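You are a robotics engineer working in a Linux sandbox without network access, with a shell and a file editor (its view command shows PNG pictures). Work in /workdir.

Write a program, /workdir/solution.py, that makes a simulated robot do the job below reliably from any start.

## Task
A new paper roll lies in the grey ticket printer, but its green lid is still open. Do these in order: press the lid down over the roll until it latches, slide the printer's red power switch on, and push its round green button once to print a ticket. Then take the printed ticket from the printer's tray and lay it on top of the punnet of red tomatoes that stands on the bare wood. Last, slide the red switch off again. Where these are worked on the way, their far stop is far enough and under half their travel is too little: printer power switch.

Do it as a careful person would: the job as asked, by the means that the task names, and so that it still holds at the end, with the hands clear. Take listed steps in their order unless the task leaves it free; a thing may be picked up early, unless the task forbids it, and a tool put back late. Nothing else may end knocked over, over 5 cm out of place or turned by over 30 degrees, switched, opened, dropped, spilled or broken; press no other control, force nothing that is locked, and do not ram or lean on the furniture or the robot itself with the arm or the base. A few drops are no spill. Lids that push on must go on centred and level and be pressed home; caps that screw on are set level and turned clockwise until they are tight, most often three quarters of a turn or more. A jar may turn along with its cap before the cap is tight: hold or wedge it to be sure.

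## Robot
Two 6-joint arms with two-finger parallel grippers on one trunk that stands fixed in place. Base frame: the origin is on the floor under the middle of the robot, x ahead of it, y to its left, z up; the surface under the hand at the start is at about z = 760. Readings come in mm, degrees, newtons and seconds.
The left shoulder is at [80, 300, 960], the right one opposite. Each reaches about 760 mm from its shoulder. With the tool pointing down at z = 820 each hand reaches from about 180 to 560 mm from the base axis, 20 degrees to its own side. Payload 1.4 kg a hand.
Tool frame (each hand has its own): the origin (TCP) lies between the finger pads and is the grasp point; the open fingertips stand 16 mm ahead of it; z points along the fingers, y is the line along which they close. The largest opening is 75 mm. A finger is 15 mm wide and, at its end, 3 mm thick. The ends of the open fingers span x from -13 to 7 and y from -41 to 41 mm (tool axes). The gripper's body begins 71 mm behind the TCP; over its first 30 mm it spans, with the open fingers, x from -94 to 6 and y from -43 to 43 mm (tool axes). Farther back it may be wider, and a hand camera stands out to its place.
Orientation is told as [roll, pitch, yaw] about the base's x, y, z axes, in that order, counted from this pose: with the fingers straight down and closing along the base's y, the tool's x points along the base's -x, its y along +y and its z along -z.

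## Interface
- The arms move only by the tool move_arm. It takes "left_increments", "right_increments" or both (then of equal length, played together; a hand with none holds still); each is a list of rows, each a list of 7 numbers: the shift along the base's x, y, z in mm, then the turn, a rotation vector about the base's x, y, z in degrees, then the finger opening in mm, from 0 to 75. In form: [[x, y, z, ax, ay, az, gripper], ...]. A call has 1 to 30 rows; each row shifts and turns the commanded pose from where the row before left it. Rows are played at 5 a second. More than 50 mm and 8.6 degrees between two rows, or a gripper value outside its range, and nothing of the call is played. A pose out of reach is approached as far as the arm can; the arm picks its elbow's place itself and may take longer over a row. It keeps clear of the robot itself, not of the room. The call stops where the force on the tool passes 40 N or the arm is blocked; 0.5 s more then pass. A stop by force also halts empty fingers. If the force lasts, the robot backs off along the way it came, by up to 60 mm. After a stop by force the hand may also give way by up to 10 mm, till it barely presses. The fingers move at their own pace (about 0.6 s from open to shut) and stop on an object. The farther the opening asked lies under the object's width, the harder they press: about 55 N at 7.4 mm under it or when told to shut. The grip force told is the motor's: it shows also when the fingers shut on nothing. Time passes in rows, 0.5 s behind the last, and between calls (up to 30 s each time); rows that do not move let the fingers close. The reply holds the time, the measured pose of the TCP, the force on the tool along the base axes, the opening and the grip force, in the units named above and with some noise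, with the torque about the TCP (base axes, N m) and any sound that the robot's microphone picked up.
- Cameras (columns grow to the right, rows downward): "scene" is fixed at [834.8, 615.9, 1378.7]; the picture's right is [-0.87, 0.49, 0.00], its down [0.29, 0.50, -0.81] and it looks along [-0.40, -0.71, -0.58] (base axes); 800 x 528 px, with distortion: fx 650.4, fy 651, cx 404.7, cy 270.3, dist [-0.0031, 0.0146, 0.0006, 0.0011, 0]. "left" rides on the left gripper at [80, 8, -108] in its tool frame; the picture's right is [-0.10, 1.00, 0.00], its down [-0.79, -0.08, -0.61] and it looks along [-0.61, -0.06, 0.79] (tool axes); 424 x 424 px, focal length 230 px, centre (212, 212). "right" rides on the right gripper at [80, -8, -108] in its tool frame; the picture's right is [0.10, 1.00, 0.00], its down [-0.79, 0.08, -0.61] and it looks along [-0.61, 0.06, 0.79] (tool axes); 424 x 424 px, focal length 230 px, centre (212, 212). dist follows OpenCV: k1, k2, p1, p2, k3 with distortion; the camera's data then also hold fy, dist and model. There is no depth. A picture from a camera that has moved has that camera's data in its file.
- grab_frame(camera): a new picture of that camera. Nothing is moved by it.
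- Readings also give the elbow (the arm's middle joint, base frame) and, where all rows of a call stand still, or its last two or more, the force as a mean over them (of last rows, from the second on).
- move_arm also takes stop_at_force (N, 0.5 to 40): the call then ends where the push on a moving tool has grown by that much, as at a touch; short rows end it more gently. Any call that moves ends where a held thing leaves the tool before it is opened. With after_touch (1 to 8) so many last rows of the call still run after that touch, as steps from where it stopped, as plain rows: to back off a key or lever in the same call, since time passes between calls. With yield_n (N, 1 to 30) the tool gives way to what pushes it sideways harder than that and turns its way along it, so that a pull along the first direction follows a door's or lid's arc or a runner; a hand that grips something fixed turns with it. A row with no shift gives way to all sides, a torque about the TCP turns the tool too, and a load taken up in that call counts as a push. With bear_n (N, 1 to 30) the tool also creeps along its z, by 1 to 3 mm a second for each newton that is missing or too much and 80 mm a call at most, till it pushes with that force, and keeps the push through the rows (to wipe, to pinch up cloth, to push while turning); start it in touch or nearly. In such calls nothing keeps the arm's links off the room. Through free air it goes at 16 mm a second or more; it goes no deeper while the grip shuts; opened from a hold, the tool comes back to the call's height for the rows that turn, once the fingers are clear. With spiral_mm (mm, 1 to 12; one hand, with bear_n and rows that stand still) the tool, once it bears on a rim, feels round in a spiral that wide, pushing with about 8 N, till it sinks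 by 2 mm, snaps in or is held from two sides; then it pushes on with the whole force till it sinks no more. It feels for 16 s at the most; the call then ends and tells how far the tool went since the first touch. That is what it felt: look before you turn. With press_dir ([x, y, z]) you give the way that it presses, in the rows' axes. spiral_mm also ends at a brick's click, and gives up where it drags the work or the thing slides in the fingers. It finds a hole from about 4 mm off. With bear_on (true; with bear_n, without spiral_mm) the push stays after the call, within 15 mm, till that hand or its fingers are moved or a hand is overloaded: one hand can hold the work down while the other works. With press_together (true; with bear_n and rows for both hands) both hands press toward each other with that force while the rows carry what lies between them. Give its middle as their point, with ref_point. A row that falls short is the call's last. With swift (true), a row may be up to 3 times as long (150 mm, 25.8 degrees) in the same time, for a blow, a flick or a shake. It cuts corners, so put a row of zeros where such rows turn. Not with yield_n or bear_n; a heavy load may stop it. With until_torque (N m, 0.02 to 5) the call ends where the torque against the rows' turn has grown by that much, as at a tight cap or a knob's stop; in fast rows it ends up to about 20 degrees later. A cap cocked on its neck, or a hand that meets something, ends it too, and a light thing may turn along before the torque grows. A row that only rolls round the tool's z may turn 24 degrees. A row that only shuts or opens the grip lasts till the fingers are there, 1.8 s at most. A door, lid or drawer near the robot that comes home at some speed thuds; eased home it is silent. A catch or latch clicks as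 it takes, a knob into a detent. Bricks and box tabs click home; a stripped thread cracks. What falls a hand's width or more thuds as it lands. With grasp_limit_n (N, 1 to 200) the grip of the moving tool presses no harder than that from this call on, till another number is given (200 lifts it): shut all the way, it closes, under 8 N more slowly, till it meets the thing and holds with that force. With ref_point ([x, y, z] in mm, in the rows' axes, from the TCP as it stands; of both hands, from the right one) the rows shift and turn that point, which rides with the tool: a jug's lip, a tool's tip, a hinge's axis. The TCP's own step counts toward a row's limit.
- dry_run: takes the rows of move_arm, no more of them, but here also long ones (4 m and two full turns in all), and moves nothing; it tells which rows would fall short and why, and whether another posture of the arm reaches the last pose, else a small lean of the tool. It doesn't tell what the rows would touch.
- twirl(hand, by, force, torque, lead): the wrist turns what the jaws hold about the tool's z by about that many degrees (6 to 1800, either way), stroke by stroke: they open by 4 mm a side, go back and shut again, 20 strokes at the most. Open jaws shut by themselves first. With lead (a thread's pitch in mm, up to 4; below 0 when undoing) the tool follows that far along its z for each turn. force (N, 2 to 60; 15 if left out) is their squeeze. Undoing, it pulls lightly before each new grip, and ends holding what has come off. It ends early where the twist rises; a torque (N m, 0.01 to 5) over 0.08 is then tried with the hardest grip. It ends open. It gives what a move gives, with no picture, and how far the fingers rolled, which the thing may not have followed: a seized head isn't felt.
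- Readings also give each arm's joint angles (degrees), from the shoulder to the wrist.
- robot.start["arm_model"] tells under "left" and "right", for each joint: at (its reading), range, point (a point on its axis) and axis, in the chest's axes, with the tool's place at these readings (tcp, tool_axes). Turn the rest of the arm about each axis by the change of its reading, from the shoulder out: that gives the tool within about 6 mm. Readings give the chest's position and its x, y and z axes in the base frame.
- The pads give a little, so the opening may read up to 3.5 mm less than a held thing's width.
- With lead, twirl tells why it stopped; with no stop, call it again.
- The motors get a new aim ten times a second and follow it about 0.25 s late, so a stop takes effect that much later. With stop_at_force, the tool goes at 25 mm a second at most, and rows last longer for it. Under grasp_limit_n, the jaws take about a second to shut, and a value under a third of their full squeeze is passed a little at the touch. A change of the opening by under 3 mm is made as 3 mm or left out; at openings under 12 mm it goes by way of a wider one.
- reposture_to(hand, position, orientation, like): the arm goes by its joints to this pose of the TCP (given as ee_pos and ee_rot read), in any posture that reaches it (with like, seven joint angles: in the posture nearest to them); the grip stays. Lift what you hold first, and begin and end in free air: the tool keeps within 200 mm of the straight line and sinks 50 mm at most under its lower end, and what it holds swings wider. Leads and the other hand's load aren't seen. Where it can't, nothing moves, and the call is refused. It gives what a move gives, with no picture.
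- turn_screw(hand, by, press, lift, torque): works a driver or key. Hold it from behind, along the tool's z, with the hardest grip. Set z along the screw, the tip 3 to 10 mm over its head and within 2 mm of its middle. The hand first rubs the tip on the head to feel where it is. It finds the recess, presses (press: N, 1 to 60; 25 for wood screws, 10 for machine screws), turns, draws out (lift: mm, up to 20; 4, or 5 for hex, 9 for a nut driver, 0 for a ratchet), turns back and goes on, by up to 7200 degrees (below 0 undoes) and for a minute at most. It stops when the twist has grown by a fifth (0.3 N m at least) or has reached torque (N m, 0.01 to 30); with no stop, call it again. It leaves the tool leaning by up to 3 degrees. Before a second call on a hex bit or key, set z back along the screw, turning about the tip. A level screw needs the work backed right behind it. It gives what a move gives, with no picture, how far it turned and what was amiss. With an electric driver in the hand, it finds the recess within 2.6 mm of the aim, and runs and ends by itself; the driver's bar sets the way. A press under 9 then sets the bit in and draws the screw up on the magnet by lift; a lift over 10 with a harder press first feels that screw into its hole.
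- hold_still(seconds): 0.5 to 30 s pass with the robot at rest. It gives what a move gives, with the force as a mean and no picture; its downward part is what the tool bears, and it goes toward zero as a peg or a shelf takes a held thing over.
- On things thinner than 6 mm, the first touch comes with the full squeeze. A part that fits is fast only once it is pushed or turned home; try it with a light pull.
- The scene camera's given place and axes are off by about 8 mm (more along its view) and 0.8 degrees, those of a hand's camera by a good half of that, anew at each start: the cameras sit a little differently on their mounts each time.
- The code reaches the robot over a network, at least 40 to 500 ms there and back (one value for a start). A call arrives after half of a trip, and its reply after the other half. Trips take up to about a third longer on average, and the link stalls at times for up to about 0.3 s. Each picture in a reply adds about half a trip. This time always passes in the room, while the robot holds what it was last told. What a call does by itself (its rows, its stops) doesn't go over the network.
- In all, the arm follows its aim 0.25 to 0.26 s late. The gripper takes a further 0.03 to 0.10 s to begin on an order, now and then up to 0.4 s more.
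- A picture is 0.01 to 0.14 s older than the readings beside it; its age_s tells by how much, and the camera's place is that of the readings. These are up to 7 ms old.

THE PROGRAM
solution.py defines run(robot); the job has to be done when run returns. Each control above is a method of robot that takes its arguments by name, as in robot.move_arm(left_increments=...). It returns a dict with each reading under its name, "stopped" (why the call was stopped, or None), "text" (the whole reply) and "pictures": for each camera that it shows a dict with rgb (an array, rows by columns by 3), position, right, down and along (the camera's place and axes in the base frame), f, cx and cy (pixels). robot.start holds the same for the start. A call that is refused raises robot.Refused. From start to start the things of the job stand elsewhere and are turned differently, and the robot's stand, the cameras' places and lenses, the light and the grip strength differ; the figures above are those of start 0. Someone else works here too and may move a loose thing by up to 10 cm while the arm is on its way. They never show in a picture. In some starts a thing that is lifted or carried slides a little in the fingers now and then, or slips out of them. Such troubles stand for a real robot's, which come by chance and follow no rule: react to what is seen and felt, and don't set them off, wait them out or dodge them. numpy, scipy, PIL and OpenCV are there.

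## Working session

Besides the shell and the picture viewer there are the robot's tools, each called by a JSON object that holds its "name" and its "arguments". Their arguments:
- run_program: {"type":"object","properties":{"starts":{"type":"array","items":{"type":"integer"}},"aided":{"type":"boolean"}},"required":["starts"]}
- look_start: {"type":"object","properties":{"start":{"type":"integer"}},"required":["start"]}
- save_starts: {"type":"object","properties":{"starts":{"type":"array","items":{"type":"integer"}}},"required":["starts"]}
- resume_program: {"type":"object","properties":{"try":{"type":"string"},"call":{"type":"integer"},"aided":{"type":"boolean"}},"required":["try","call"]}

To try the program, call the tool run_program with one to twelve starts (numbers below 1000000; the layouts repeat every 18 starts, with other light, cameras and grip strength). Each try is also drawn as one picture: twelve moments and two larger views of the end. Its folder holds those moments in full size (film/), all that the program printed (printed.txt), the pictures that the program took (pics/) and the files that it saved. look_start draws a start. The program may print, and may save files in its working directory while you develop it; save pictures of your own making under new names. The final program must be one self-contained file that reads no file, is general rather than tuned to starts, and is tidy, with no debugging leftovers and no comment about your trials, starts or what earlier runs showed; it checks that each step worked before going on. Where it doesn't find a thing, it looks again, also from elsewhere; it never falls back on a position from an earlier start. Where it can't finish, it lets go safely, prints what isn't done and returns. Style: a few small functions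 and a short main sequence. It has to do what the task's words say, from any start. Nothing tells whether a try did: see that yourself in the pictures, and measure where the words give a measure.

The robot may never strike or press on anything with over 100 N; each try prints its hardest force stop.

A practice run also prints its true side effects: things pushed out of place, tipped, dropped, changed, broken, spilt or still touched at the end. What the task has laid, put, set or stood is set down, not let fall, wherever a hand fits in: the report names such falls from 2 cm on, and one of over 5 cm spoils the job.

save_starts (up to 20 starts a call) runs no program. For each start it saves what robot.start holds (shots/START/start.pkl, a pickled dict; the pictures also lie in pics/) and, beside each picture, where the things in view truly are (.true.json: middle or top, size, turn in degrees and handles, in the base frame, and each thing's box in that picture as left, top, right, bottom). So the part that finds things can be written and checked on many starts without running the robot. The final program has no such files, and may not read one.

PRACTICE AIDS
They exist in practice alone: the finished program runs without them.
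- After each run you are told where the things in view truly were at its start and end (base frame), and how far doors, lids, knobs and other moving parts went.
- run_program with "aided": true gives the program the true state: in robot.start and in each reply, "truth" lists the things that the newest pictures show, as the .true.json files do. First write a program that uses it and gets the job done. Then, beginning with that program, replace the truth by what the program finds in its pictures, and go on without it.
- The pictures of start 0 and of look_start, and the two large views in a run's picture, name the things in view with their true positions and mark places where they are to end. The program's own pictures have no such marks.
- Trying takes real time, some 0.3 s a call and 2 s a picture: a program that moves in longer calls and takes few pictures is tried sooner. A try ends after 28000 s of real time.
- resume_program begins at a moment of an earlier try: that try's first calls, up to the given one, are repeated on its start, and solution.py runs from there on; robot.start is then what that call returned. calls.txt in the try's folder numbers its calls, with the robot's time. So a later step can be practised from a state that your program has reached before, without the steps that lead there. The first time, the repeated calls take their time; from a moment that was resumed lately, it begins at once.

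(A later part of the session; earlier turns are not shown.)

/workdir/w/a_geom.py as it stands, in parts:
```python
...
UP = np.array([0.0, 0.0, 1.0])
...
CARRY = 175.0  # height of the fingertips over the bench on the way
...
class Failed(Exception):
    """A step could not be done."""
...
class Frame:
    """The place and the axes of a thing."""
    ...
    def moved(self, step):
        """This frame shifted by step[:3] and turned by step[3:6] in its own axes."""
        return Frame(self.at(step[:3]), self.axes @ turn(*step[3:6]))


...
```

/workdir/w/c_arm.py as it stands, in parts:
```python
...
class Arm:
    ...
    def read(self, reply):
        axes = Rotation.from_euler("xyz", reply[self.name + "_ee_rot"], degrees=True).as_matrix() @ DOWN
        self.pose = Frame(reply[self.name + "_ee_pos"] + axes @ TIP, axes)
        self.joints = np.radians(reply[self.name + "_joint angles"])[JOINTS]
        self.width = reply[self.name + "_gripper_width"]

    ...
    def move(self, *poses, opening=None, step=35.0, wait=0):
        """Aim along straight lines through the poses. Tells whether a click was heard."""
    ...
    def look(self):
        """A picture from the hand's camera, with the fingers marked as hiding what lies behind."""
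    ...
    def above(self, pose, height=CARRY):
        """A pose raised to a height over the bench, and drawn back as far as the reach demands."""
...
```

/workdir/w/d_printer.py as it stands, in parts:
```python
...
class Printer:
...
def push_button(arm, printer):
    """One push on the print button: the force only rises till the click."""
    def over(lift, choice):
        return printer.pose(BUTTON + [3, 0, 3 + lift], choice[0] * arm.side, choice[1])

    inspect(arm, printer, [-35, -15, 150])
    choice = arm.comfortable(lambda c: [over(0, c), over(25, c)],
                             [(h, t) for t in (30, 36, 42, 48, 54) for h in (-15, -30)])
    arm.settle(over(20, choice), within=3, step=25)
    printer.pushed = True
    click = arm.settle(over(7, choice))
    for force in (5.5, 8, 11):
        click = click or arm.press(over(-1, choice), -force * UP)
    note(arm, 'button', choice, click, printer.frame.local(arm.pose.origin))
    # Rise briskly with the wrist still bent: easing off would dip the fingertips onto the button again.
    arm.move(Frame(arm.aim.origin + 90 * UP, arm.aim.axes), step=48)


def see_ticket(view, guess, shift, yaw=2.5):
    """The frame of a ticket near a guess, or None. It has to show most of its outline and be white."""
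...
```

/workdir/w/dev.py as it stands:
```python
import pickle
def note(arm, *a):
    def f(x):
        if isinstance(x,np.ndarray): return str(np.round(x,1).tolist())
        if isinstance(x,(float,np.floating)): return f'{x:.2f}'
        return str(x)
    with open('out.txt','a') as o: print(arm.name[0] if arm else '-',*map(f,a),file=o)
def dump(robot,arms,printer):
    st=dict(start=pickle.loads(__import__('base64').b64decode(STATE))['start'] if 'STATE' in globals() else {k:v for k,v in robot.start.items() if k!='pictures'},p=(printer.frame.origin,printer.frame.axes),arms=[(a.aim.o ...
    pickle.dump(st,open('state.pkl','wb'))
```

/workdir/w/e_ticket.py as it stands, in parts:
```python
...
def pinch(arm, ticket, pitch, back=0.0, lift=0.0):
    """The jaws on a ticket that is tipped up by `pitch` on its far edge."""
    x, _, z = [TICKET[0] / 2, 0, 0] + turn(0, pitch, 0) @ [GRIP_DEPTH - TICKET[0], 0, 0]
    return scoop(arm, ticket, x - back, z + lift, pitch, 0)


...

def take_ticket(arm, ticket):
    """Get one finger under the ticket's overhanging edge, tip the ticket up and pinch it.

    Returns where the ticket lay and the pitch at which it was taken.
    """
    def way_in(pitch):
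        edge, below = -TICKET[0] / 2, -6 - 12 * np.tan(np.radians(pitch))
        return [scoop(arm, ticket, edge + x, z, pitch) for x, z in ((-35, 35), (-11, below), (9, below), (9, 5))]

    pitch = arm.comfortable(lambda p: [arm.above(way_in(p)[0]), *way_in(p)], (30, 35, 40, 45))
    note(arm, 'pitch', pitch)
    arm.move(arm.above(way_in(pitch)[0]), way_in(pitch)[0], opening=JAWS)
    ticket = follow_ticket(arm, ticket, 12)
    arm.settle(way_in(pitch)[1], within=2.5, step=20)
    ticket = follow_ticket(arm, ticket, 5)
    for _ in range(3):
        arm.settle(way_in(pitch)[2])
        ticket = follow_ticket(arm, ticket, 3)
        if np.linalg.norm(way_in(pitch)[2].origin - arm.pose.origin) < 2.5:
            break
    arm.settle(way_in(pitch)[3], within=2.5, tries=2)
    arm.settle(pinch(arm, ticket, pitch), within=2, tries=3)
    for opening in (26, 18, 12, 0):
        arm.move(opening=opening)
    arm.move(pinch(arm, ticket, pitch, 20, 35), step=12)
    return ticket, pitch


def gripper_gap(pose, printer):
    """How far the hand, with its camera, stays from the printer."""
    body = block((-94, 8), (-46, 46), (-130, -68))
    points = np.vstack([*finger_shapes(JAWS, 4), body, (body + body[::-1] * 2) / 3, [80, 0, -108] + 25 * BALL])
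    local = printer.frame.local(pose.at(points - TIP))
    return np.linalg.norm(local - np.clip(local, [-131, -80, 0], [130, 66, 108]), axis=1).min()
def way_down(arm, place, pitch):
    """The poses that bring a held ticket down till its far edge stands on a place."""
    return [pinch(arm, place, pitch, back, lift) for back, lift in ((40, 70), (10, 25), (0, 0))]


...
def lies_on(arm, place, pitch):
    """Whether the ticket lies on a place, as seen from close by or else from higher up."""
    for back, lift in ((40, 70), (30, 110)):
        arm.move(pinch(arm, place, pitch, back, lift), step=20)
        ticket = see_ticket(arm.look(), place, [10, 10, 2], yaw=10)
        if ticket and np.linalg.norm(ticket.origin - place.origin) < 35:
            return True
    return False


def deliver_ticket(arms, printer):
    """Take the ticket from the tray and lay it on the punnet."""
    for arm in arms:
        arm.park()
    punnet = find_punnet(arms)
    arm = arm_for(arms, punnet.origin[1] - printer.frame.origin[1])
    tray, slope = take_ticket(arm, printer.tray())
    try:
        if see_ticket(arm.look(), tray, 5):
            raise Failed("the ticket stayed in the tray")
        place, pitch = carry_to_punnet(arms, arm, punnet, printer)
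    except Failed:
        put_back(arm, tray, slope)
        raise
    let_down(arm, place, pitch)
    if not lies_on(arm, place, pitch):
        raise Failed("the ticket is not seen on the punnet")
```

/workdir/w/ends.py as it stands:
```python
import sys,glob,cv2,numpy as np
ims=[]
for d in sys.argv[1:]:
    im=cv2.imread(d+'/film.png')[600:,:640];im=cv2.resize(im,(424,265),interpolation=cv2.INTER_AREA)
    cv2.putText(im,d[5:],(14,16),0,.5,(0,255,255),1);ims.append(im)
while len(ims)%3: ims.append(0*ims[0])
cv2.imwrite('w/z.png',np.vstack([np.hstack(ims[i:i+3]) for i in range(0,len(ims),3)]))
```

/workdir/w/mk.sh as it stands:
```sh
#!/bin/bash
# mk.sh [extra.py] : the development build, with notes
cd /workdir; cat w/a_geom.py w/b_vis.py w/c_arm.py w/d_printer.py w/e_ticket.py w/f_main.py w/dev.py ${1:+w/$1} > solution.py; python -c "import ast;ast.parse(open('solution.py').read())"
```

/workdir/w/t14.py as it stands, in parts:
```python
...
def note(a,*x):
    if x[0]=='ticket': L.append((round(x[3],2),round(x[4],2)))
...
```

{"name": "run_program", "arguments": {"starts": [37,39,40,41,42,43,46,47,48,50,51,52]}}

```text
start 37: the program ran to its end; ended at 109 s after 102 calls; force stops 0; side effects: none; picture: runs/018_start37/film.png
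truly, at the start (base frame, mm): printer lid middle [636.0, 20.0, 899.0], turned to 59.6 degrees (shut 0.0, open 105.0); printer power switch middle [523.0, 63.0, 859.0], slid to 0.0 (shut 0.0, open 24.0); print button middle [525.0, -12.0, 856.0], slid to -0.0 (shut 0.0, open 3.0); tomato punnet middle [507.0, -173.0, 793.0], turned 68.0 degrees; scrap tub middle [400.0, -535.0, 825.0], turned -88.0 degrees; tools drawer middle [467.0, -405.0, 651.0], slid to 0.0 (shut 0.0, open 340.0); printer lid release lever middle [581.0, -53.0, 834.0], slid to -0.0 (shut 0.0, open 6.0); supplies drawer middle [467.0, 85.0, 651.0], slid to 0.0 (shut 0.0, open 340.0); ticket printer middle [546.0, 20.0, 806.0], turned -90.0 degrees; ticket roll middle [606.0, 20.0, 814.0], turned 0.0 degrees
truly, at the end (base frame, mm): printer lid middle [612.0, 20.0, 857.0], turned to 0.2 degrees (shut 0.0, open 105.0); printer power switch middle [523.0, 63.0, 859.0], slid to -0.0 (shut 0.0, open 24.0); print button middle [525.0, -12.0, 856.0], slid to -0.0 (shut 0.0, open 3.0); tomato punnet middle [507.0, -173.0, 793.0], turned 68.0 degrees; scrap tub middle [400.0, -535.0, 825.0], turned -88.0 degrees; printer lid release lever middle [581.0, -53.0, 834.0], slid to -0.0 (shut 0.0, open 6.0); ticket printer middle [546.0, 20.0, 806.0], turned -90.0 degrees; ticket roll middle [606.0, 20.0, 814.0], turned 0.0 degrees; label strip middle [700.0, -510.0, 760.0], turned -89.0 degrees; vegetable label middle [700.0, -522.0, 761.0], turned -89.0 degrees
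truly, parts that move: printer lid turns from 0 (shut) to 105 (open) degrees: 59.6 at the start, -0 to 59.6 on the way, 0.2 at the end; printer power switch slides from 0 (shut) to 24 (open) mm: 0 at the start, 0 to 24 on the way, -0 at the end; print button slides from 0 (shut) to 3 (open) mm: -0 at the start, -0 to 3 on the way, -0 at the end; tools drawer slides from 0 (shut) to 340 (open) mm: 0 at the start, 0 to 0 on the way, 0 at the end; printer lid release lever slides from 0 (shut) to 6 (open) mm: -0 at the start, -0 to -0 on the way, -0 at the end; supplies drawer slides from 0 (shut) to 340 (open) mm: 0 at the start, 0 to 0 on the way, 0 at the end; packing scale tare button slides from 0 (shut) to 2 (open) mm: -0 at the start, -0 to -0 on the way, -0 at the end
All done.

start 39: the program ran to its end; ended at 130 s after 111 calls; force stops 0; side effects: none; picture: runs/018_start39/film.png
truly, at the start (base frame, mm): printer lid middle [686.0, 70.0, 899.0], turned to 59.6 degrees (shut 0.0, open 105.0); printer power switch middle [573.0, 113.0, 859.0], slid to 0.0 (shut 0.0, open 24.0); print button middle [575.0, 38.0, 856.0], slid to -0.0 (shut 0.0, open 3.0); tomato punnet middle [638.0, -96.0, 793.0], turned 163.0 degrees; scrap tub middle [450.0, -485.0, 825.0], turned -88.0 degrees; tools drawer middle [517.0, -355.0, 651.0], slid to 0.0 (shut 0.0, open 340.0); supplies drawer middle [517.0, 135.0, 651.0], slid to 0.0 (shut 0.0, open 340.0); ticket printer middle [596.0, 70.0, 806.0], turned -90.0 degrees; ticket roll middle [656.0, 70.0, 814.0], turned 0.0 degrees; printer lid release lever middle [631.0, -3.0, 834.0], slid to -0.0 (shut 0.0, open 6.0); label strip middle [750.0, -460.0, 760.0], turned -89.0 degrees; vegetable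 label middle [750.0, -472.0, 761.0], turned -89.0 degrees
truly, at the end (base frame, mm): printer lid middle [662.0, 70.0, 857.0], turned to 0.2 degrees (shut 0.0, open 105.0); printer power switch middle [573.0, 113.0, 859.0], slid to -0.0 (shut 0.0, open 24.0); print button middle [575.0, 38.0, 856.0], slid to -0.0 (shut 0.0, open 3.0); tomato punnet middle [638.0, -96.0, 793.0], turned 163.0 degrees; scrap tub middle [450.0, -485.0, 825.0], turned -88.0 degrees; ticket printer middle [596.0, 70.0, 806.0], turned -90.0 degrees; ticket roll middle [656.0, 70.0, 814.0], turned 0.0 degrees; printer lid release lever middle [631.0, -3.0, 834.0], slid to -0.0 (shut 0.0, open 6.0)
truly, parts that move: printer lid turns from 0 (shut) to 105 (open) degrees: 59.6 at the start, -0 to 59.6 on the way, 0.2 at the end; printer power switch slides from 0 (shut) to 24 (open) mm: 0 at the start, 0 to 24 on the way, -0 at the end; print button slides from 0 (shut) to 3 (open) mm: -0 at the start, -0 to 3 on the way, -0 at the end; tools drawer slides from 0 (shut) to 340 (open) mm: 0 at the start, 0 to 0 on the way, 0 at the end; supplies drawer slides from 0 (shut) to 340 (open) mm: 0 at the start, 0 to 0 on the way, 0 at the end; printer lid release lever slides from 0 (shut) to 6 (open) mm: -0 at the start, -0 to -0 on the way, -0 at the end; packing scale tare button slides from 0 (shut) to 2 (open) mm: -0 at the start, -0 to -0 on the way, -0 at the end
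Trouble on trying to print a ticket: the left arm was stopped: out of reach.
All done.

start 40: the program ran to its end; ended at 107 s after 102 calls; force stops 0; side effects: none; picture: runs/018_start40/film.png
truly, at the start (base frame, mm): printer lid middle [686.0, 20.0, 899.0], turned to 59.6 degrees (shut 0.0, open 105.0); printer power switch middle [573.0, 63.0, 859.0], slid to 0.0 (shut 0.0, open 24.0); print button middle [575.0, -12.0, 856.0], slid to -0.0 (shut 0.0, open 3.0); tomato punnet middle [461.0, -198.0, 793.0], turned 175.0 degrees; scrap tub middle [450.0, -535.0, 825.0], turned -88.0 degrees; tools drawer middle [517.0, -405.0, 651.0], slid to 0.0 (shut 0.0, open 340.0); printer lid release lever middle [631.0, -53.0, 834.0], slid to -0.0 (shut 0.0, open 6.0); supplies drawer middle [517.0, 85.0, 651.0], slid to 0.0 (shut 0.0, open 340.0); ticket printer middle [596.0, 20.0, 806.0], turned -90.0 degrees; ticket roll middle [656.0, 20.0, 814.0], turned 0.0 degrees
truly, at the end (base frame, mm): printer lid middle [662.0, 20.0, 857.0], turned to 0.2 degrees (shut 0.0, open 105.0); printer power switch middle [573.0, 63.0, 859.0], slid to -0.0 (shut 0.0, open 24.0); print button middle [575.0, -12.0, 856.0], slid to -0.0 (shut 0.0, open 3.0); tomato punnet middle [461.0, -198.0, 793.0], turned 175.0 degrees; scrap tub middle [450.0, -535.0, 825.0], turned -88.0 degrees; printer lid release lever middle [631.0, -53.0, 834.0], slid to -0.0 (shut 0.0, open 6.0); ticket printer middle [596.0, 20.0, 806.0], turned -90.0 degrees; ticket roll middle [656.0, 20.0, 814.0], turned 0.0 degrees
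truly, parts that move: printer lid turns from 0 (shut) to 105 (open) degrees: 59.6 at the start, -0 to 59.6 on the way, 0.2 at the end; printer power switch slides from 0 (shut) to 24 (open) mm: 0 at the start, 0 to 24 on the way, -0 at the end; print button slides from 0 (shut) to 3 (open) mm: -0 at the start, -0 to 3 on the way, -0 at the end; tools drawer slides from 0 (shut) to 340 (open) mm: 0 at the start, 0 to 0 on the way, 0 at the end; printer lid release lever slides from 0 (shut) to 6 (open) mm: -0 at the start, -0 to -0 on the way, -0 at the end; supplies drawer slides from 0 (shut) to 340 (open) mm: 0 at the start, 0 to 0 on the way, 0 at the end; packing scale tare button slides from 0 (shut) to 2 (open) mm: -0 at the start, -0 to -0 on the way, -0 at the end
Trouble on trying to print a ticket: the left arm was stopped: out of reach.
All done.

start 41: the program ran to its end; ended at 112 s after 105 calls; force stops 0; side effects: none; picture: runs/018_start41/film.png
truly, at the start (base frame, mm): printer lid middle [636.0, 70.0, 899.0], turned to 59.6 degrees (shut 0.0, open 105.0); printer power switch middle [523.0, 113.0, 859.0], slid to 0.0 (shut 0.0, open 24.0); print button middle [525.0, 38.0, 856.0], slid to -0.0 (shut 0.0, open 3.0); tomato punnet middle [531.0, -247.0, 793.0], turned 166.0 degrees; scrap tub middle [400.0, -485.0, 825.0], turned -88.0 degrees; tools drawer middle [467.0, -355.0, 651.0], slid to 0.0 (shut 0.0, open 340.0); ticket printer middle [546.0, 70.0, 806.0], turned -90.0 degrees; supplies drawer middle [467.0, 135.0, 651.0], slid to 0.0 (shut 0.0, open 340.0); ticket roll middle [606.0, 70.0, 814.0], turned 0.0 degrees; printer lid release lever middle [581.0, -3.0, 834.0], slid to -0.0 (shut 0.0, open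 6.0); label strip middle [700.0, -460.0, 760.0], turned -89.0 degrees; vegetable label middle [700.0, -472.0, 761.0], turned -89.0 degrees; backing paper middle [702.0, -557.0, 760.0], turned to -0.0 degrees (shut 0.0, open 150.0); vegetable label middle [702.0, -569.0, 761.0], turned -89.0 degrees
truly, at the end (base frame, mm): printer lid middle [612.0, 70.0, 857.0], turned to 0.2 degrees (shut 0.0, open 105.0); printer power switch middle [523.0, 113.0, 859.0], slid to -0.0 (shut 0.0, open 24.0); print button middle [525.0, 38.0, 856.0], slid to -0.0 (shut 0.0, open 3.0); tomato punnet middle [531.0, -247.0, 793.0], turned 166.0 degrees; scrap tub middle [400.0, -485.0, 825.0], turned -88.0 degrees; ticket printer middle [547.0, 70.0, 806.0], turned -90.0 degrees; ticket roll middle [606.0, 70.0, 814.0], turned 0.0 degrees; printer lid release lever middle [581.0, -3.0, 834.0], slid to -0.0 (shut 0.0, open 6.0); label strip middle [700.0, -460.0, 760.0], turned -89.0 degrees; vegetable label middle [700.0, -472.0, 761.0], turned -89.0 degrees
truly, parts that move: printer lid turns from 0 (shut) to 105 (open) degrees: 59.6 at the start, -0 to 59.6 on the way, 0.2 at the end; printer power switch slides from 0 (shut) to 24 (open) mm: 0 at the start, 0 to 24 on the way, -0 at the end; print button slides from 0 (shut) to 3 (open) mm: -0 at the start, -0 to 3 on the way, -0 at the end; tools drawer slides from 0 (shut) to 340 (open) mm: 0 at the start, 0 to 0 on the way, 0 at the end; supplies drawer slides from 0 (shut) to 340 (open) mm: 0 at the start, 0 to 0 on the way, 0 at the end; printer lid release lever slides from 0 (shut) to 6 (open) mm: -0 at the start, -0 to -0 on the way, -0 at the end; backing paper turns from 0 (shut) to 150 (open) degrees: -0 at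 the start, -0 to -0 on the way, -0 at the end; packing scale tare button slides from 0 (shut) to 2 (open) mm: -0 at the start, -0 to -0 on the way, -0 at the end
All done.

start 42: the program ran to its end; ended at 95 s after 96 calls; force stops 0; side effects: none; picture: runs/018_start42/film.png
truly, at the start (base frame, mm): printer lid middle [586.0, -30.0, 899.0], turned to 59.6 degrees (shut 0.0, open 105.0); printer power switch middle [473.0, 13.0, 859.0], slid to 0.0 (shut 0.0, open 24.0); print button middle [475.0, -62.0, 856.0], slid to -0.0 (shut 0.0, open 3.0); tomato punnet middle [347.0, -346.0, 793.0], turned -151.0 degrees; printer lid release lever middle [531.0, -103.0, 834.0], slid to -0.0 (shut 0.0, open 6.0); scrap tub middle [350.0, -585.0, 825.0], turned -88.0 degrees; ticket printer middle [496.0, -30.0, 806.0], turned -90.0 degrees; ticket roll middle [556.0, -30.0, 814.0], turned 0.0 degrees; label strip middle [650.0, -560.0, 760.0], turned -89.0 degrees; vegetable label middle [650.0, -572.0, 761.0], turned -89.0 degrees; tomato middle [806.0, 257.0, 794.0]; tomato middle [807.0, 173.0, 794.0]
truly, at the end (base frame, mm): printer lid middle [562.0, -30.0, 857.0], turned to 0.2 degrees (shut 0.0, open 105.0); printer power switch middle [473.0, 13.0, 859.0], slid to -0.0 (shut 0.0, open 24.0); print button middle [475.0, -62.0, 856.0], slid to -0.0 (shut 0.0, open 3.0); tomato punnet middle [347.0, -346.0, 793.0], turned -151.0 degrees; printer lid release lever middle [531.0, -102.0, 834.0], slid to -0.0 (shut 0.0, open 6.0); scrap tub middle [350.0, -585.0, 825.0], turned -88.0 degrees; ticket printer middle [496.0, -30.0, 806.0], turned -90.0 degrees; ticket roll middle [556.0, -30.0, 814.0], turned 0.0 degrees;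 label strip middle [650.0, -560.0, 760.0], turned -89.0 degrees; vegetable label middle [650.0, -572.0, 761.0], turned -89.0 degrees
truly, parts that move: printer lid turns from 0 (shut) to 105 (open) degrees: 59.6 at the start, 0.2 to 59.6 on the way, 0.2 at the end; printer power switch slides from 0 (shut) to 24 (open) mm: 0 at the start, 0 to 24 on the way, -0 at the end; print button slides from 0 (shut) to 3 (open) mm: -0 at the start, -0 to 3 on the way, -0 at the end; printer lid release lever slides from 0 (shut) to 6 (open) mm: -0 at the start, -0 to -0 on the way, -0 at the end; packing scale tare button slides from 0 (shut) to 2 (open) mm: -0 at the start, -0 to -0 on the way, -0 at the end; supplies drawer slides from 0 (shut) to 340 (open) mm: 0 at the start, 0 to 0 on the way, 0 at the end; tools drawer slides from 0 (shut) to 340 (open) mm: 0 at the start, 0 to 0 on the way, 0 at the end
All done.

start 43: the program ran to its end; ended at 136 s after 97 calls; force stops 0; side effects: none; picture: runs/018_start43/film.png
truly, at the start (base frame, mm): printer lid middle [686.0, 70.0, 899.0], turned to 59.6 degrees (shut 0.0, open 105.0); printer power switch middle [573.0, 113.0, 859.0], slid to 0.0 (shut 0.0, open 24.0); print button middle [575.0, 38.0, 856.0], slid to -0.0 (shut 0.0, open 3.0); tomato punnet middle [526.0, -292.0, 793.0], turned -22.0 degrees; scrap tub middle [450.0, -485.0, 825.0], turned -88.0 degrees; tools drawer middle [517.0, -355.0, 651.0], slid to 0.0 (shut 0.0, open 340.0); supplies drawer middle [517.0, 135.0, 651.0], slid to 0.0 (shut 0.0, open 340.0); ticket printer middle [596.0, 70.0, 806.0], turned -90.0 degrees; ticket roll middle [656.0, 70.0, 814.0], turned 0.0 degrees; printer lid release lever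 middle [631.0, -3.0, 834.0], slid to -0.0 (shut 0.0, open 6.0)
truly, at the end (base frame, mm): printer lid middle [662.0, 70.0, 857.0], turned to 0.2 degrees (shut 0.0, open 105.0); printer power switch middle [573.0, 113.0, 859.0], slid to -0.0 (shut 0.0, open 24.0); print button middle [575.0, 38.0, 856.0], slid to -0.0 (shut 0.0, open 3.0); tomato punnet middle [526.0, -292.0, 793.0], turned -22.0 degrees; scrap tub middle [450.0, -485.0, 825.0], turned -88.0 degrees; ticket printer middle [597.0, 70.0, 806.0], turned -90.0 degrees; ticket roll middle [656.0, 70.0, 814.0], turned 0.0 degrees; printer lid release lever middle [631.0, -2.0, 834.0], slid to -0.0 (shut 0.0, open 6.0)
truly, parts that move: printer lid turns from 0 (shut) to 105 (open) degrees: 59.6 at the start, -0 to 59.6 on the way, 0.2 at the end; printer power switch slides from 0 (shut) to 24 (open) mm: 0 at the start, 0 to 24 on the way, -0 at the end; print button slides from 0 (shut) to 3 (open) mm: -0 at the start, -0 to 3 on the way, -0 at the end; tools drawer slides from 0 (shut) to 340 (open) mm: 0 at the start, 0 to 0 on the way, 0 at the end; supplies drawer slides from 0 (shut) to 340 (open) mm: 0 at the start, 0 to 0 on the way, 0 at the end; printer lid release lever slides from 0 (shut) to 6 (open) mm: -0 at the start, -0 to -0 on the way, -0 at the end; packing scale tare button slides from 0 (shut) to 2 (open) mm: -0 at the start, -0 to -0 on the way, -0 at the end
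Trouble on trying to print a ticket: the left arm was stopped: out of reach.
All done.

start 46: the program ran to its end; ended at 110 s after 98 calls; force stops 0; side effects: none; picture: runs/018_start46/film.png
truly, at the start (base frame, mm): printer lid middle [636.0, 20.0, 899.0], turned to 59.6 degrees (shut 0.0, open 105.0); printer power switch middle [523.0, 63.0, 859.0], slid to 0.0 (shut 0.0, open 24.0); print button middle [525.0, -12.0, 856.0], slid to -0.0 (shut 0.0, open 3.0); tomato punnet middle [594.0, -319.0, 793.0], turned -71.0 degrees; scrap tub middle [400.0, -535.0, 825.0], turned -88.0 degrees; printer lid release lever middle [581.0, -53.0, 834.0], slid to -0.0 (shut 0.0, open 6.0); supplies drawer middle [467.0, 85.0, 651.0], slid to 0.0 (shut 0.0, open 340.0); ticket printer middle [546.0, 20.0, 806.0], turned -90.0 degrees; ticket roll middle [606.0, 20.0, 814.0], turned 0.0 degrees; label strip middle [700.0, -510.0, 760.0], turned -89.0 degrees; vegetable label middle [700.0, -522.0, 761.0], turned -89.0 degrees
truly, at the end (base frame, mm): printer lid middle [612.0, 20.0, 857.0], turned to 0.2 degrees (shut 0.0, open 105.0); printer power switch middle [523.0, 63.0, 859.0], slid to -0.0 (shut 0.0, open 24.0); print button middle [525.0, -12.0, 856.0], slid to -0.0 (shut 0.0, open 3.0); tomato punnet middle [594.0, -319.0, 793.0], turned -71.0 degrees; scrap tub middle [400.0, -535.0, 825.0], turned -88.0 degrees; printer lid release lever middle [581.0, -53.0, 834.0], slid to -0.0 (shut 0.0, open 6.0); ticket printer middle [546.0, 20.0, 806.0], turned -90.0 degrees; ticket roll middle [606.0, 20.0, 814.0], turned 0.0 degrees; label strip middle [700.0, -510.0, 760.0], turned -89.0 degrees; vegetable label middle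 [700.0, -522.0, 761.0], turned -89.0 degrees
truly, parts that move: printer lid turns from 0 (shut) to 105 (open) degrees: 59.6 at the start, -0 to 59.6 on the way, 0.2 at the end; printer power switch slides from 0 (shut) to 24 (open) mm: 0 at the start, 0 to 24 on the way, -0 at the end; print button slides from 0 (shut) to 3 (open) mm: -0 at the start, -0 to 3 on the way, -0 at the end; printer lid release lever slides from 0 (shut) to 6 (open) mm: -0 at the start, -0 to -0 on the way, -0 at the end; supplies drawer slides from 0 (shut) to 340 (open) mm: 0 at the start, 0 to 0 on the way, 0 at the end; packing scale tare button slides from 0 (shut) to 2 (open) mm: -0 at the start, -0 to -0 on the way, -0 at the end; clamshell lid turns from 0 (shut) to 180 (open) degrees: 180 at the start, 180 to 180 on the way, 180 at the end; clamshell lid turns from 0 (shut) to 180 (open) degrees: 180 at the start, 180 to 180 on the way, 180 at the end
All done.

start 47: the program ran to its end; ended at 102 s after 93 calls; force stops 0; side effects: none; picture: runs/018_start47/film.png
truly, at the start (base frame, mm): printer lid middle [636.0, -30.0, 899.0], turned to 59.6 degrees (shut 0.0, open 105.0); printer power switch middle [523.0, 13.0, 859.0], slid to 0.0 (shut 0.0, open 24.0); print button middle [525.0, -62.0, 856.0], slid to -0.0 (shut 0.0, open 3.0); tomato punnet middle [376.0, -356.0, 793.0], turned -90.0 degrees; printer lid release lever middle [581.0, -103.0, 834.0], slid to -0.0 (shut 0.0, open 6.0); scrap tub middle [400.0, -585.0, 825.0], turned -88.0 degrees; ticket printer middle [546.0, -30.0, 806.0], turned -90.0 degrees; ticket roll middle [606.0, -30.0, 814.0], turned 0.0 degrees; supplies drawer middle [467.0, 35.0, 651.0], slid to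 0.0 (shut 0.0, open 340.0); tomato middle [756.0, 257.0, 794.0]; tomato middle [757.0, 173.0, 794.0]; label strip middle [700.0, -560.0, 760.0], turned -89.0 degrees; vegetable label middle [700.0, -572.0, 761.0], turned -89.0 degrees; tomato middle [757.0, 94.0, 794.0]
truly, at the end (base frame, mm): printer lid middle [612.0, -30.0, 857.0], turned to 0.2 degrees (shut 0.0, open 105.0); printer power switch middle [523.0, 13.0, 859.0], slid to -0.0 (shut 0.0, open 24.0); print button middle [525.0, -62.0, 856.0], slid to -0.0 (shut 0.0, open 3.0); tomato punnet middle [376.0, -356.0, 793.0], turned -90.0 degrees; printer lid release lever middle [581.0, -102.0, 834.0], slid to -0.0 (shut 0.0, open 6.0); scrap tub middle [400.0, -585.0, 825.0], turned -88.0 degrees; ticket printer middle [546.0, -30.0, 806.0], turned -90.0 degrees; ticket roll middle [606.0, -30.0, 814.0], turned 0.0 degrees; tomato middle [756.0, 257.0, 794.0]; supplies drawer middle [467.0, 35.0, 651.0], slid to 0.0 (shut 0.0, open 340.0); tomato middle [757.0, 173.0, 794.0]
truly, parts that move: printer lid turns from 0 (shut) to 105 (open) degrees: 59.6 at the start, -0 to 59.6 on the way, 0.2 at the end; printer power switch slides from 0 (shut) to 24 (open) mm: 0 at the start, 0 to 24 on the way, -0 at the end; print button slides from 0 (shut) to 3 (open) mm: -0 at the start, -0 to 3 on the way, -0 at the end; printer lid release lever slides from 0 (shut) to 6 (open) mm: -0 at the start, -0 to -0 on the way, -0 at the end; supplies drawer slides from 0 (shut) to 340 (open) mm: 0 at the start, 0 to 0 on the way, 0 at the end; packing scale tare button slides from 0 (shut) to 2 (open) mm: -0 at the start, -0 to -0 on the way, -0 at the end; tools drawer slides from 0 (shut) to 340 (open) mm: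 0 at the start, 0 to 0 on the way, 0 at the end
All done.

start 48: the program ran to its end; ended at 116 s after 102 calls; force stops 0; side effects: none; picture: runs/018_start48/film.png
truly, at the start (base frame, mm): printer lid middle [686.0, 20.0, 899.0], turned to 59.6 degrees (shut 0.0, open 105.0); printer power switch middle [573.0, 63.0, 859.0], slid to 0.0 (shut 0.0, open 24.0); print button middle [575.0, -12.0, 856.0], slid to -0.0 (shut 0.0, open 3.0); tomato punnet middle [574.0, -270.0, 793.0], turned 136.0 degrees; scrap tub middle [450.0, -535.0, 825.0], turned -88.0 degrees; tools drawer middle [517.0, -405.0, 651.0], slid to 0.0 (shut 0.0, open 340.0); supplies drawer middle [517.0, 85.0, 651.0], slid to 0.0 (shut 0.0, open 340.0); printer lid release lever middle [631.0, -53.0, 834.0], slid to -0.0 (shut 0.0, open 6.0); ticket printer middle [596.0, 20.0, 806.0], turned -90.0 degrees; ticket roll middle [656.0, 20.0, 814.0], turned 0.0 degrees; label strip middle [750.0, -510.0, 760.0], turned -89.0 degrees; vegetable label middle [750.0, -522.0, 761.0], turned -89.0 degrees
truly, at the end (base frame, mm): printer lid middle [662.0, 20.0, 857.0], turned to 0.2 degrees (shut 0.0, open 105.0); printer power switch middle [573.0, 63.0, 859.0], slid to -0.0 (shut 0.0, open 24.0); print button middle [575.0, -12.0, 856.0], slid to -0.0 (shut 0.0, open 3.0); tomato punnet middle [574.0, -270.0, 793.0], turned 136.0 degrees; scrap tub middle [450.0, -535.0, 825.0], turned -88.0 degrees; printer lid release lever middle [631.0, -53.0, 834.0], slid to -0.0 (shut 0.0, open 6.0); ticket printer middle [596.0, 20.0, 806.0], turned -90.0 degrees; ticket roll middle [656.0, 20.0, 814.0], turned 0.0 degrees
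truly, parts that move: printer lid turns from 0 (shut) to 105 (open) degrees: 59.6 at the start, -0 to 59.6 on the way, 0.2 at the end; printer power switch slides from 0 (shut) to 24 (open) mm: 0 at the start, 0 to 24 on the way, -0 at the end; print button slides from 0 (shut) to 3 (open) mm: -0 at the start, -0 to 3 on the way, -0 at the end; tools drawer slides from 0 (shut) to 340 (open) mm: 0 at the start, 0 to 0 on the way, 0 at the end; supplies drawer slides from 0 (shut) to 340 (open) mm: 0 at the start, 0 to 0 on the way, 0 at the end; printer lid release lever slides from 0 (shut) to 6 (open) mm: -0 at the start, -0 to -0 on the way, -0 at the end; packing scale tare button slides from 0 (shut) to 2 (open) mm: -0 at the start, -0 to -0 on the way, -0 at the end; backing paper turns from 0 (shut) to 150 (open) degrees: -0 at the start, -0 to -0 on the way, -0 at the end
All done.

start 50: the program ran to its end; ended at 119 s after 96 calls; force stops 0; side effects: none; picture: runs/018_start50/film.png
truly, at the start (base frame, mm): printer lid middle [586.0, -30.0, 899.0], turned to 59.6 degrees (shut 0.0, open 105.0); printer power switch middle [473.0, 13.0, 859.0], slid to 0.0 (shut 0.0, open 24.0); print button middle [475.0, -62.0, 856.0], slid to -0.0 (shut 0.0, open 3.0); tomato punnet middle [384.0, -335.0, 793.0], turned -10.0 degrees; printer lid release lever middle [531.0, -103.0, 834.0], slid to -0.0 (shut 0.0, open 6.0); scrap tub middle [350.0, -585.0, 825.0], turned -88.0 degrees; ticket printer middle [496.0, -30.0, 806.0], turned -90.0 degrees; ticket roll middle [556.0, -30.0, 814.0], turned 0.0 degrees; label strip middle [650.0, -560.0, 760.0], turned -89.0 degrees; vegetable label middle [650.0, -572.0, 761.0], turned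 -89.0 degrees
truly, at the end (base frame, mm): printer lid middle [562.0, -30.0, 857.0], turned to 0.2 degrees (shut 0.0, open 105.0); printer power switch middle [473.0, 13.0, 859.0], slid to -0.0 (shut 0.0, open 24.0); print button middle [475.0, -62.0, 856.0], slid to -0.0 (shut 0.0, open 3.0); tomato punnet middle [384.0, -335.0, 793.0], turned -10.0 degrees; printer lid release lever middle [531.0, -102.0, 834.0], slid to -0.0 (shut 0.0, open 6.0); scrap tub middle [350.0, -585.0, 825.0], turned -88.0 degrees; ticket printer middle [496.0, -30.0, 806.0], turned -90.0 degrees; ticket roll middle [556.0, -30.0, 814.0], turned 0.0 degrees; label strip middle [650.0, -560.0, 760.0], turned -89.0 degrees; vegetable label middle [650.0, -572.0, 761.0], turned -89.0 degrees
truly, parts that move: printer lid turns from 0 (shut) to 105 (open) degrees: 59.6 at the start, -0 to 59.6 on the way, 0.2 at the end; printer power switch slides from 0 (shut) to 24 (open) mm: 0 at the start, 0 to 24 on the way, -0 at the end; print button slides from 0 (shut) to 3 (open) mm: -0 at the start, -0 to 3 on the way, -0 at the end; printer lid release lever slides from 0 (shut) to 6 (open) mm: -0 at the start, -0 to -0 on the way, -0 at the end; packing scale tare button slides from 0 (shut) to 2 (open) mm: -0 at the start, -0 to -0 on the way, -0 at the end; supplies drawer slides from 0 (shut) to 340 (open) mm: 0 at the start, 0 to 0 on the way, 0 at the end; backing paper turns from 0 (shut) to 150 (open) degrees: -0 at the start, -0 to -0 on the way, -0 at the end
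All done.

start 51: the program ran to its end; ended at 123 s after 97 calls; force stops 0; side effects: none; picture: runs/018_start51/film.png
truly, at the start (base frame, mm): printer lid middle [636.0, 20.0, 899.0], turned to 59.6 degrees (shut 0.0, open 105.0); printer power switch middle [523.0, 63.0, 859.0], slid to 0.0 (shut 0.0, open 24.0); print button middle [525.0, -12.0, 856.0], slid to -0.0 (shut 0.0, open 3.0); tomato punnet middle [510.0, -164.0, 793.0], turned 168.0 degrees; scrap tub middle [400.0, -535.0, 825.0], turned -88.0 degrees; printer lid release lever middle [581.0, -53.0, 834.0], slid to -0.0 (shut 0.0, open 6.0); supplies drawer middle [467.0, 85.0, 651.0], slid to 0.0 (shut 0.0, open 340.0); ticket printer middle [546.0, 20.0, 806.0], turned -90.0 degrees; ticket roll middle [606.0, 20.0, 814.0], turned 0.0 degrees; label strip middle [700.0, -510.0, 760.0], turned -89.0 degrees; vegetable label middle [700.0, -522.0, 761.0], turned -89.0 degrees; tomato middle [776.0, 144.0, 794.0]; backing paper middle [702.0, -607.0, 760.0], turned to -0.0 degrees (shut 0.0, open 150.0)
truly, at the end (base frame, mm): printer lid middle [612.0, 20.0, 857.0], turned to 0.2 degrees (shut 0.0, open 105.0); printer power switch middle [523.0, 63.0, 859.0], slid to 0.0 (shut 0.0, open 24.0); print button middle [525.0, -12.0, 856.0], slid to -0.0 (shut 0.0, open 3.0); tomato punnet middle [510.0, -164.0, 793.0], turned 168.0 degrees; scrap tub middle [400.0, -535.0, 825.0], turned -88.0 degrees; printer lid release lever middle [581.0, -52.0, 834.0], slid to -0.0 (shut 0.0, open 6.0); ticket printer middle [547.0, 20.0, 806.0], turned -90.0 degrees; ticket roll middle [606.0, 20.0, 814.0], turned 0.0 degrees; tomato middle [775.0, 307.0, 794.0];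 tomato middle [776.0, 223.0, 794.0]; label strip middle [700.0, -510.0, 760.0], turned -89.0 degrees; vegetable label middle [700.0, -522.0, 761.0], turned -89.0 degrees
truly, parts that move: printer lid turns from 0 (shut) to 105 (open) degrees: 59.6 at the start, -0 to 59.6 on the way, 0.2 at the end; printer power switch slides from 0 (shut) to 24 (open) mm: 0 at the start, 0 to 24 on the way, 0 at the end; print button slides from 0 (shut) to 3 (open) mm: -0 at the start, -0 to 3 on the way, -0 at the end; printer lid release lever slides from 0 (shut) to 6 (open) mm: -0 at the start, -0 to -0 on the way, -0 at the end; supplies drawer slides from 0 (shut) to 340 (open) mm: 0 at the start, 0 to 0 on the way, 0 at the end; backing paper turns from 0 (shut) to 150 (open) degrees: -0 at the start, -0 to -0 on the way, -0 at the end; packing scale tare button slides from 0 (shut) to 2 (open) mm: -0 at the start, -0 to -0 on the way, -0 at the end
All done.

start 52: the program ran to its end; ended at 124 s after 101 calls; force stops 0; side effects: none; picture: runs/018_start52/film.png
truly, at the start (base frame, mm): printer lid middle [586.0, 20.0, 899.0], turned to 59.6 degrees (shut 0.0, open 105.0); printer power switch middle [473.0, 63.0, 859.0], slid to 0.0 (shut 0.0, open 24.0); print button middle [475.0, -12.0, 856.0], slid to -0.0 (shut 0.0, open 3.0); tomato punnet middle [452.0, -245.0, 793.0], turned 130.0 degrees; scrap tub middle [350.0, -535.0, 825.0], turned -88.0 degrees; printer lid release lever middle [531.0, -53.0, 834.0], slid to -0.0 (shut 0.0, open 6.0); ticket printer middle [496.0, 20.0, 806.0], turned -90.0 degrees; ticket roll middle [556.0, 20.0, 814.0], turned 0.0 degrees; vegetable label middle [650.0, -522.0, 761.0], turned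 -89.0 degrees; tomato middle [765.0, 307.0, 794.0]; tomato middle [766.0, 223.0, 794.0]; tomato middle [766.0, 144.0, 794.0]; backing paper middle [652.0, -607.0, 760.0], turned to -0.0 degrees (shut 0.0, open 150.0); vegetable label middle [652.0, -619.0, 761.0], turned -89.0 degrees
truly, at the end (base frame, mm): printer lid middle [562.0, 20.0, 857.0], turned to 0.2 degrees (shut 0.0, open 105.0); printer power switch middle [473.0, 63.0, 859.0], slid to 0.0 (shut 0.0, open 24.0); print button middle [475.0, -12.0, 856.0], slid to -0.0 (shut 0.0, open 3.0); tomato punnet middle [452.0, -245.0, 793.0], turned 130.0 degrees; scrap tub middle [350.0, -535.0, 825.0], turned -88.0 degrees; printer lid release lever middle [531.0, -53.0, 834.0], slid to -0.0 (shut 0.0, open 6.0); ticket printer middle [497.0, 20.0, 806.0], turned -90.0 degrees; ticket roll middle [556.0, 20.0, 814.0], turned 0.0 degrees; label strip middle [650.0, -510.0, 760.0], turned -89.0 degrees; vegetable label middle [650.0, -522.0, 761.0], turned -89.0 degrees; tomato middle [765.0, 307.0, 794.0]; tomato middle [766.0, 223.0, 794.0]; tomato middle [766.0, 144.0, 794.0]
truly, parts that move: printer lid turns from 0 (shut) to 105 (open) degrees: 59.6 at the start, -0 to 59.6 on the way, 0.2 at the end; printer power switch slides from 0 (shut) to 24 (open) mm: 0 at the start, 0 to 24 on the way, 0 at the end; print button slides from 0 (shut) to 3 (open) mm: -0 at the start, -0 to 3 on the way, -0 at the end; printer lid release lever slides from 0 (shut) to 6 (open) mm: -0 at the start, -0 to -0 on the way, -0 at the end; backing paper turns from 0 (shut) to 150 (open) degrees: -0 at the start, -0 to -0 on the way, -0 at the end; packing scale tare button slides from 0 (shut) to 2 (open) mm: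 -0 at the start, -0 to -0 on the way, -0 at the end; supplies drawer slides from 0 (shut) to 340 (open) mm: 0 at the start, 0 to 0 on the way, 0 at the end
All done.
```

```bash
cd /workdir; for d in runs/018_*; do echo $d clicks $(grep -c click $d/out.txt) $(grep button $d/out.txt | cut -c1-60) ticket $(grep ticket $d/out.txt | awk '{printf "%s/%s ",$(NF-1),$NF}'); done; grep -B2 -A3 "out of reach" runs/018_start39/out.txt | cut -c1-330; python w/ends.py runs/018_*
```

```text
runs/018_start37 clicks 4 l button (-15, 30) True [-20.6, -31.4, 100.7] ticket 1.00/0.89 1.00/1.00 1.00/1.00 0.98/1.00 1.00/1.00 0.45/0.00 0.61/1.00
runs/018_start39 clicks 4 l button (-15, 30) True [-21.1, -30.0, 98.0] ticket 1.00/0.93 1.00/1.00 0.97/1.00 0.99/1.00 0.99/1.00 0.24/0.02 0.80/1.00
runs/018_start40 clicks 4 l button (-30, 36) True [-20.3, -31.6, 101.0] ticket 1.00/0.96 1.00/1.00 0.99/1.00 0.99/1.00 0.20/0.01 0.85/1.00
runs/018_start41 clicks 4 l button (-15, 30) True [-24.7, -30.4, 99.2] ticket 1.00/0.92 1.00/0.98 0.97/1.00 0.99/1.00 0.99/1.00 0.18/0.00 0.83/1.00
runs/018_start42 clicks 4 r button (-15, 30) True [-27.0, -37.2, 94.9] ticket 1.00/0.97 1.00/1.00 1.00/1.00 1.00/1.00 0.28/0.00 0.72/1.00
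runs/018_start43 clicks 4 l button (-30, 30) True [-20.1, -32.1, 100.8] ticket 1.00/0.93 1.00/1.00 0.98/1.00 0.99/1.00 0.24/0.00 0.90/1.00
runs/018_start46 clicks 4 l button (-15, 30) True [-24.1, -29.5, 98.4] ticket 0.99/0.91 0.98/1.00 0.99/0.99 0.97/1.00 0.99/1.00 0.28/0.00 0.67/1.00
runs/018_start47 clicks 4 r button (-15, 30) True [-21.5, -35.1, 97.9] ticket 1.00/0.97 1.00/1.00 1.00/1.00 0.99/1.00 0.38/0.00 0.77/1.00
runs/018_start48 clicks 4 l button (-15, 36) True [-22.4, -30.1, 100.5] ticket 1.00/0.91 0.98/0.98 0.99/1.00 0.99/1.00 0.30/0.00 0.77/1.00
runs/018_start50 clicks 4 r button (-15, 30) True [-21.9, -34.5, 98.4] ticket 1.00/0.95 1.00/1.00 0.99/1.00 1.00/1.00 0.32/0.00 0.81/1.00
runs/018_start51 clicks 4 l button (-15, 30) True [-26.8, -28.4, 94.8] ticket 1.00/0.90 1.00/1.00 0.98/1.00 0.99/1.00 0.63/0.12 0.79/1.00
runs/018_start52 clicks 4 l button (-15, 30) True [-23.6, -29.3, 99.3] ticket 1.00/0.94 0.98/1.00 1.00/0.99 0.99/1.00 0.31/0.00 0.75/1.00
```

View /workdir/w/z.png

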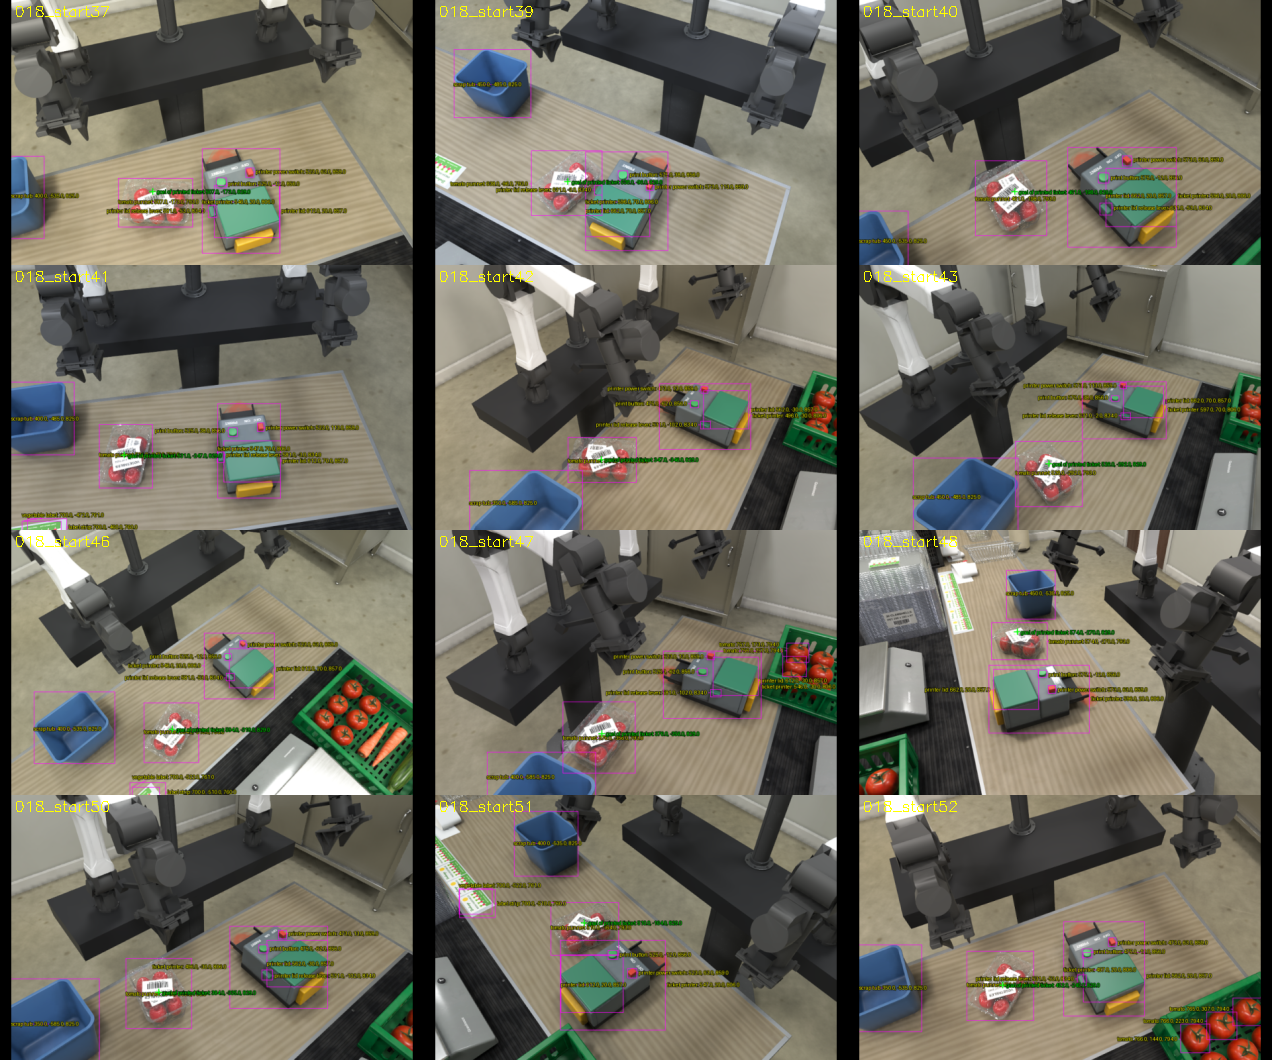

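```bash
cd /workdir; grep -A2 button runs/018_start39/out.txt | cut -c1-120; python - <<'P'
def sub(f,a,b):
    s=open(f).read(); assert a in s,(f,a); open(f,'w').write(s.replace(a,b))
d='w/d_printer.py'
sub(d,'BUTTON + [3, 0, 3 + lift]','BUTTON + [4, -1.5 * arm.side, 3 + lift]')
sub(d,'[over(0, c), over(25, c)]','[over(0, c), over(35, c)]')
sub(d,'arm.move(Frame(arm.aim.origin + 90 * UP, arm.aim.axes), step=48)','arm.move(Frame(arm.aim.origin + 46 * UP, arm.aim.axes), over(35, choice), step=48)')
e='w/e_ticket.py'
sub(e,'''    arm.move(pinch(arm, ticket, pitch, 20, 35), step=12)
    return ticket, pitch
''','''    return ticket, pitch


def lift_ticket(arm, tray, pitch):
    arm.move(pinch(arm, tray, pitch, 20, 35), step=12)
    if see_ticket(arm.look(), tray, 5):
        raise Failed("the ticket stayed in the tray")
''')
sub(e,'''        if see_ticket(arm.look(), tray, 5):
            raise Failed("the ticket stayed in the tray")
        place, pitch''','''        lift_ticket(arm, tray, slope)
        place, pitch''')
sub(e,'def take_ticket(','def grip_ticket(')
sub(e,'= take_ticket(','= grip_ticket(')
sub(e,'''    for back, lift in ((40, 70), (30, 110)):
        arm.move(pinch(arm, place, pitch, back, lift), step=20)
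''','''    hover = way_down(arm, place, pitch)[0]
    for pose in (hover, arm.above(hover, CARRY + 25)):
        arm.move(pose, step=20)
''')
P
cat > w/x5.py <<'P'
# fault injection
def once(name, fault):
    real=globals()[name];state=[0]
    def f(*a,**k):
        state[0]+=1
        return fault(real,state[0],*a,**k)
    globals()[name]=f
def f_printer(real,n,arms):
    p=real(arms)
    if n==1: p.frame=p.frame.moved([-40,80,0,0,0,12])
    return p
def f_punnet(real,n,arms):
    p=real(arms)
    if n<=2: p.origin+=[-50,75,0] if n==1 else [-60,-60,0]
    note(None,'FIND punnet',n,p.origin)
    return p
def f_carry(real,n,*a):
    r=real(*a)
    if n==1: raise Failed('injected')
    return r
def f_push(real,n,arm,printer):
    if n==1: printer.frame=printer.frame.moved([30,-90,0,0,0,-10])
    return real(arm,printer)
def f_over(real,n,arms):
    for v in real(arms):
        if n in (1,2) and v.hidden.shape[1]>500: continue
        yield v
once('find_printer',f_printer);once('find_punnet',f_punnet);once('carry_to_punnet',f_carry);once('push_button',f_push);once('overviews',f_over)
P
w/mk.sh x5.py
```

```text
l button (-15, 30) True [-21.1, -30.0, 98.0]
l REPLY None ['time_s: 50.4']
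l inspect [597.7, 63.6, 762.3] [-0.4, -0.5, -0.8] -0.66 24.65 0.65
```

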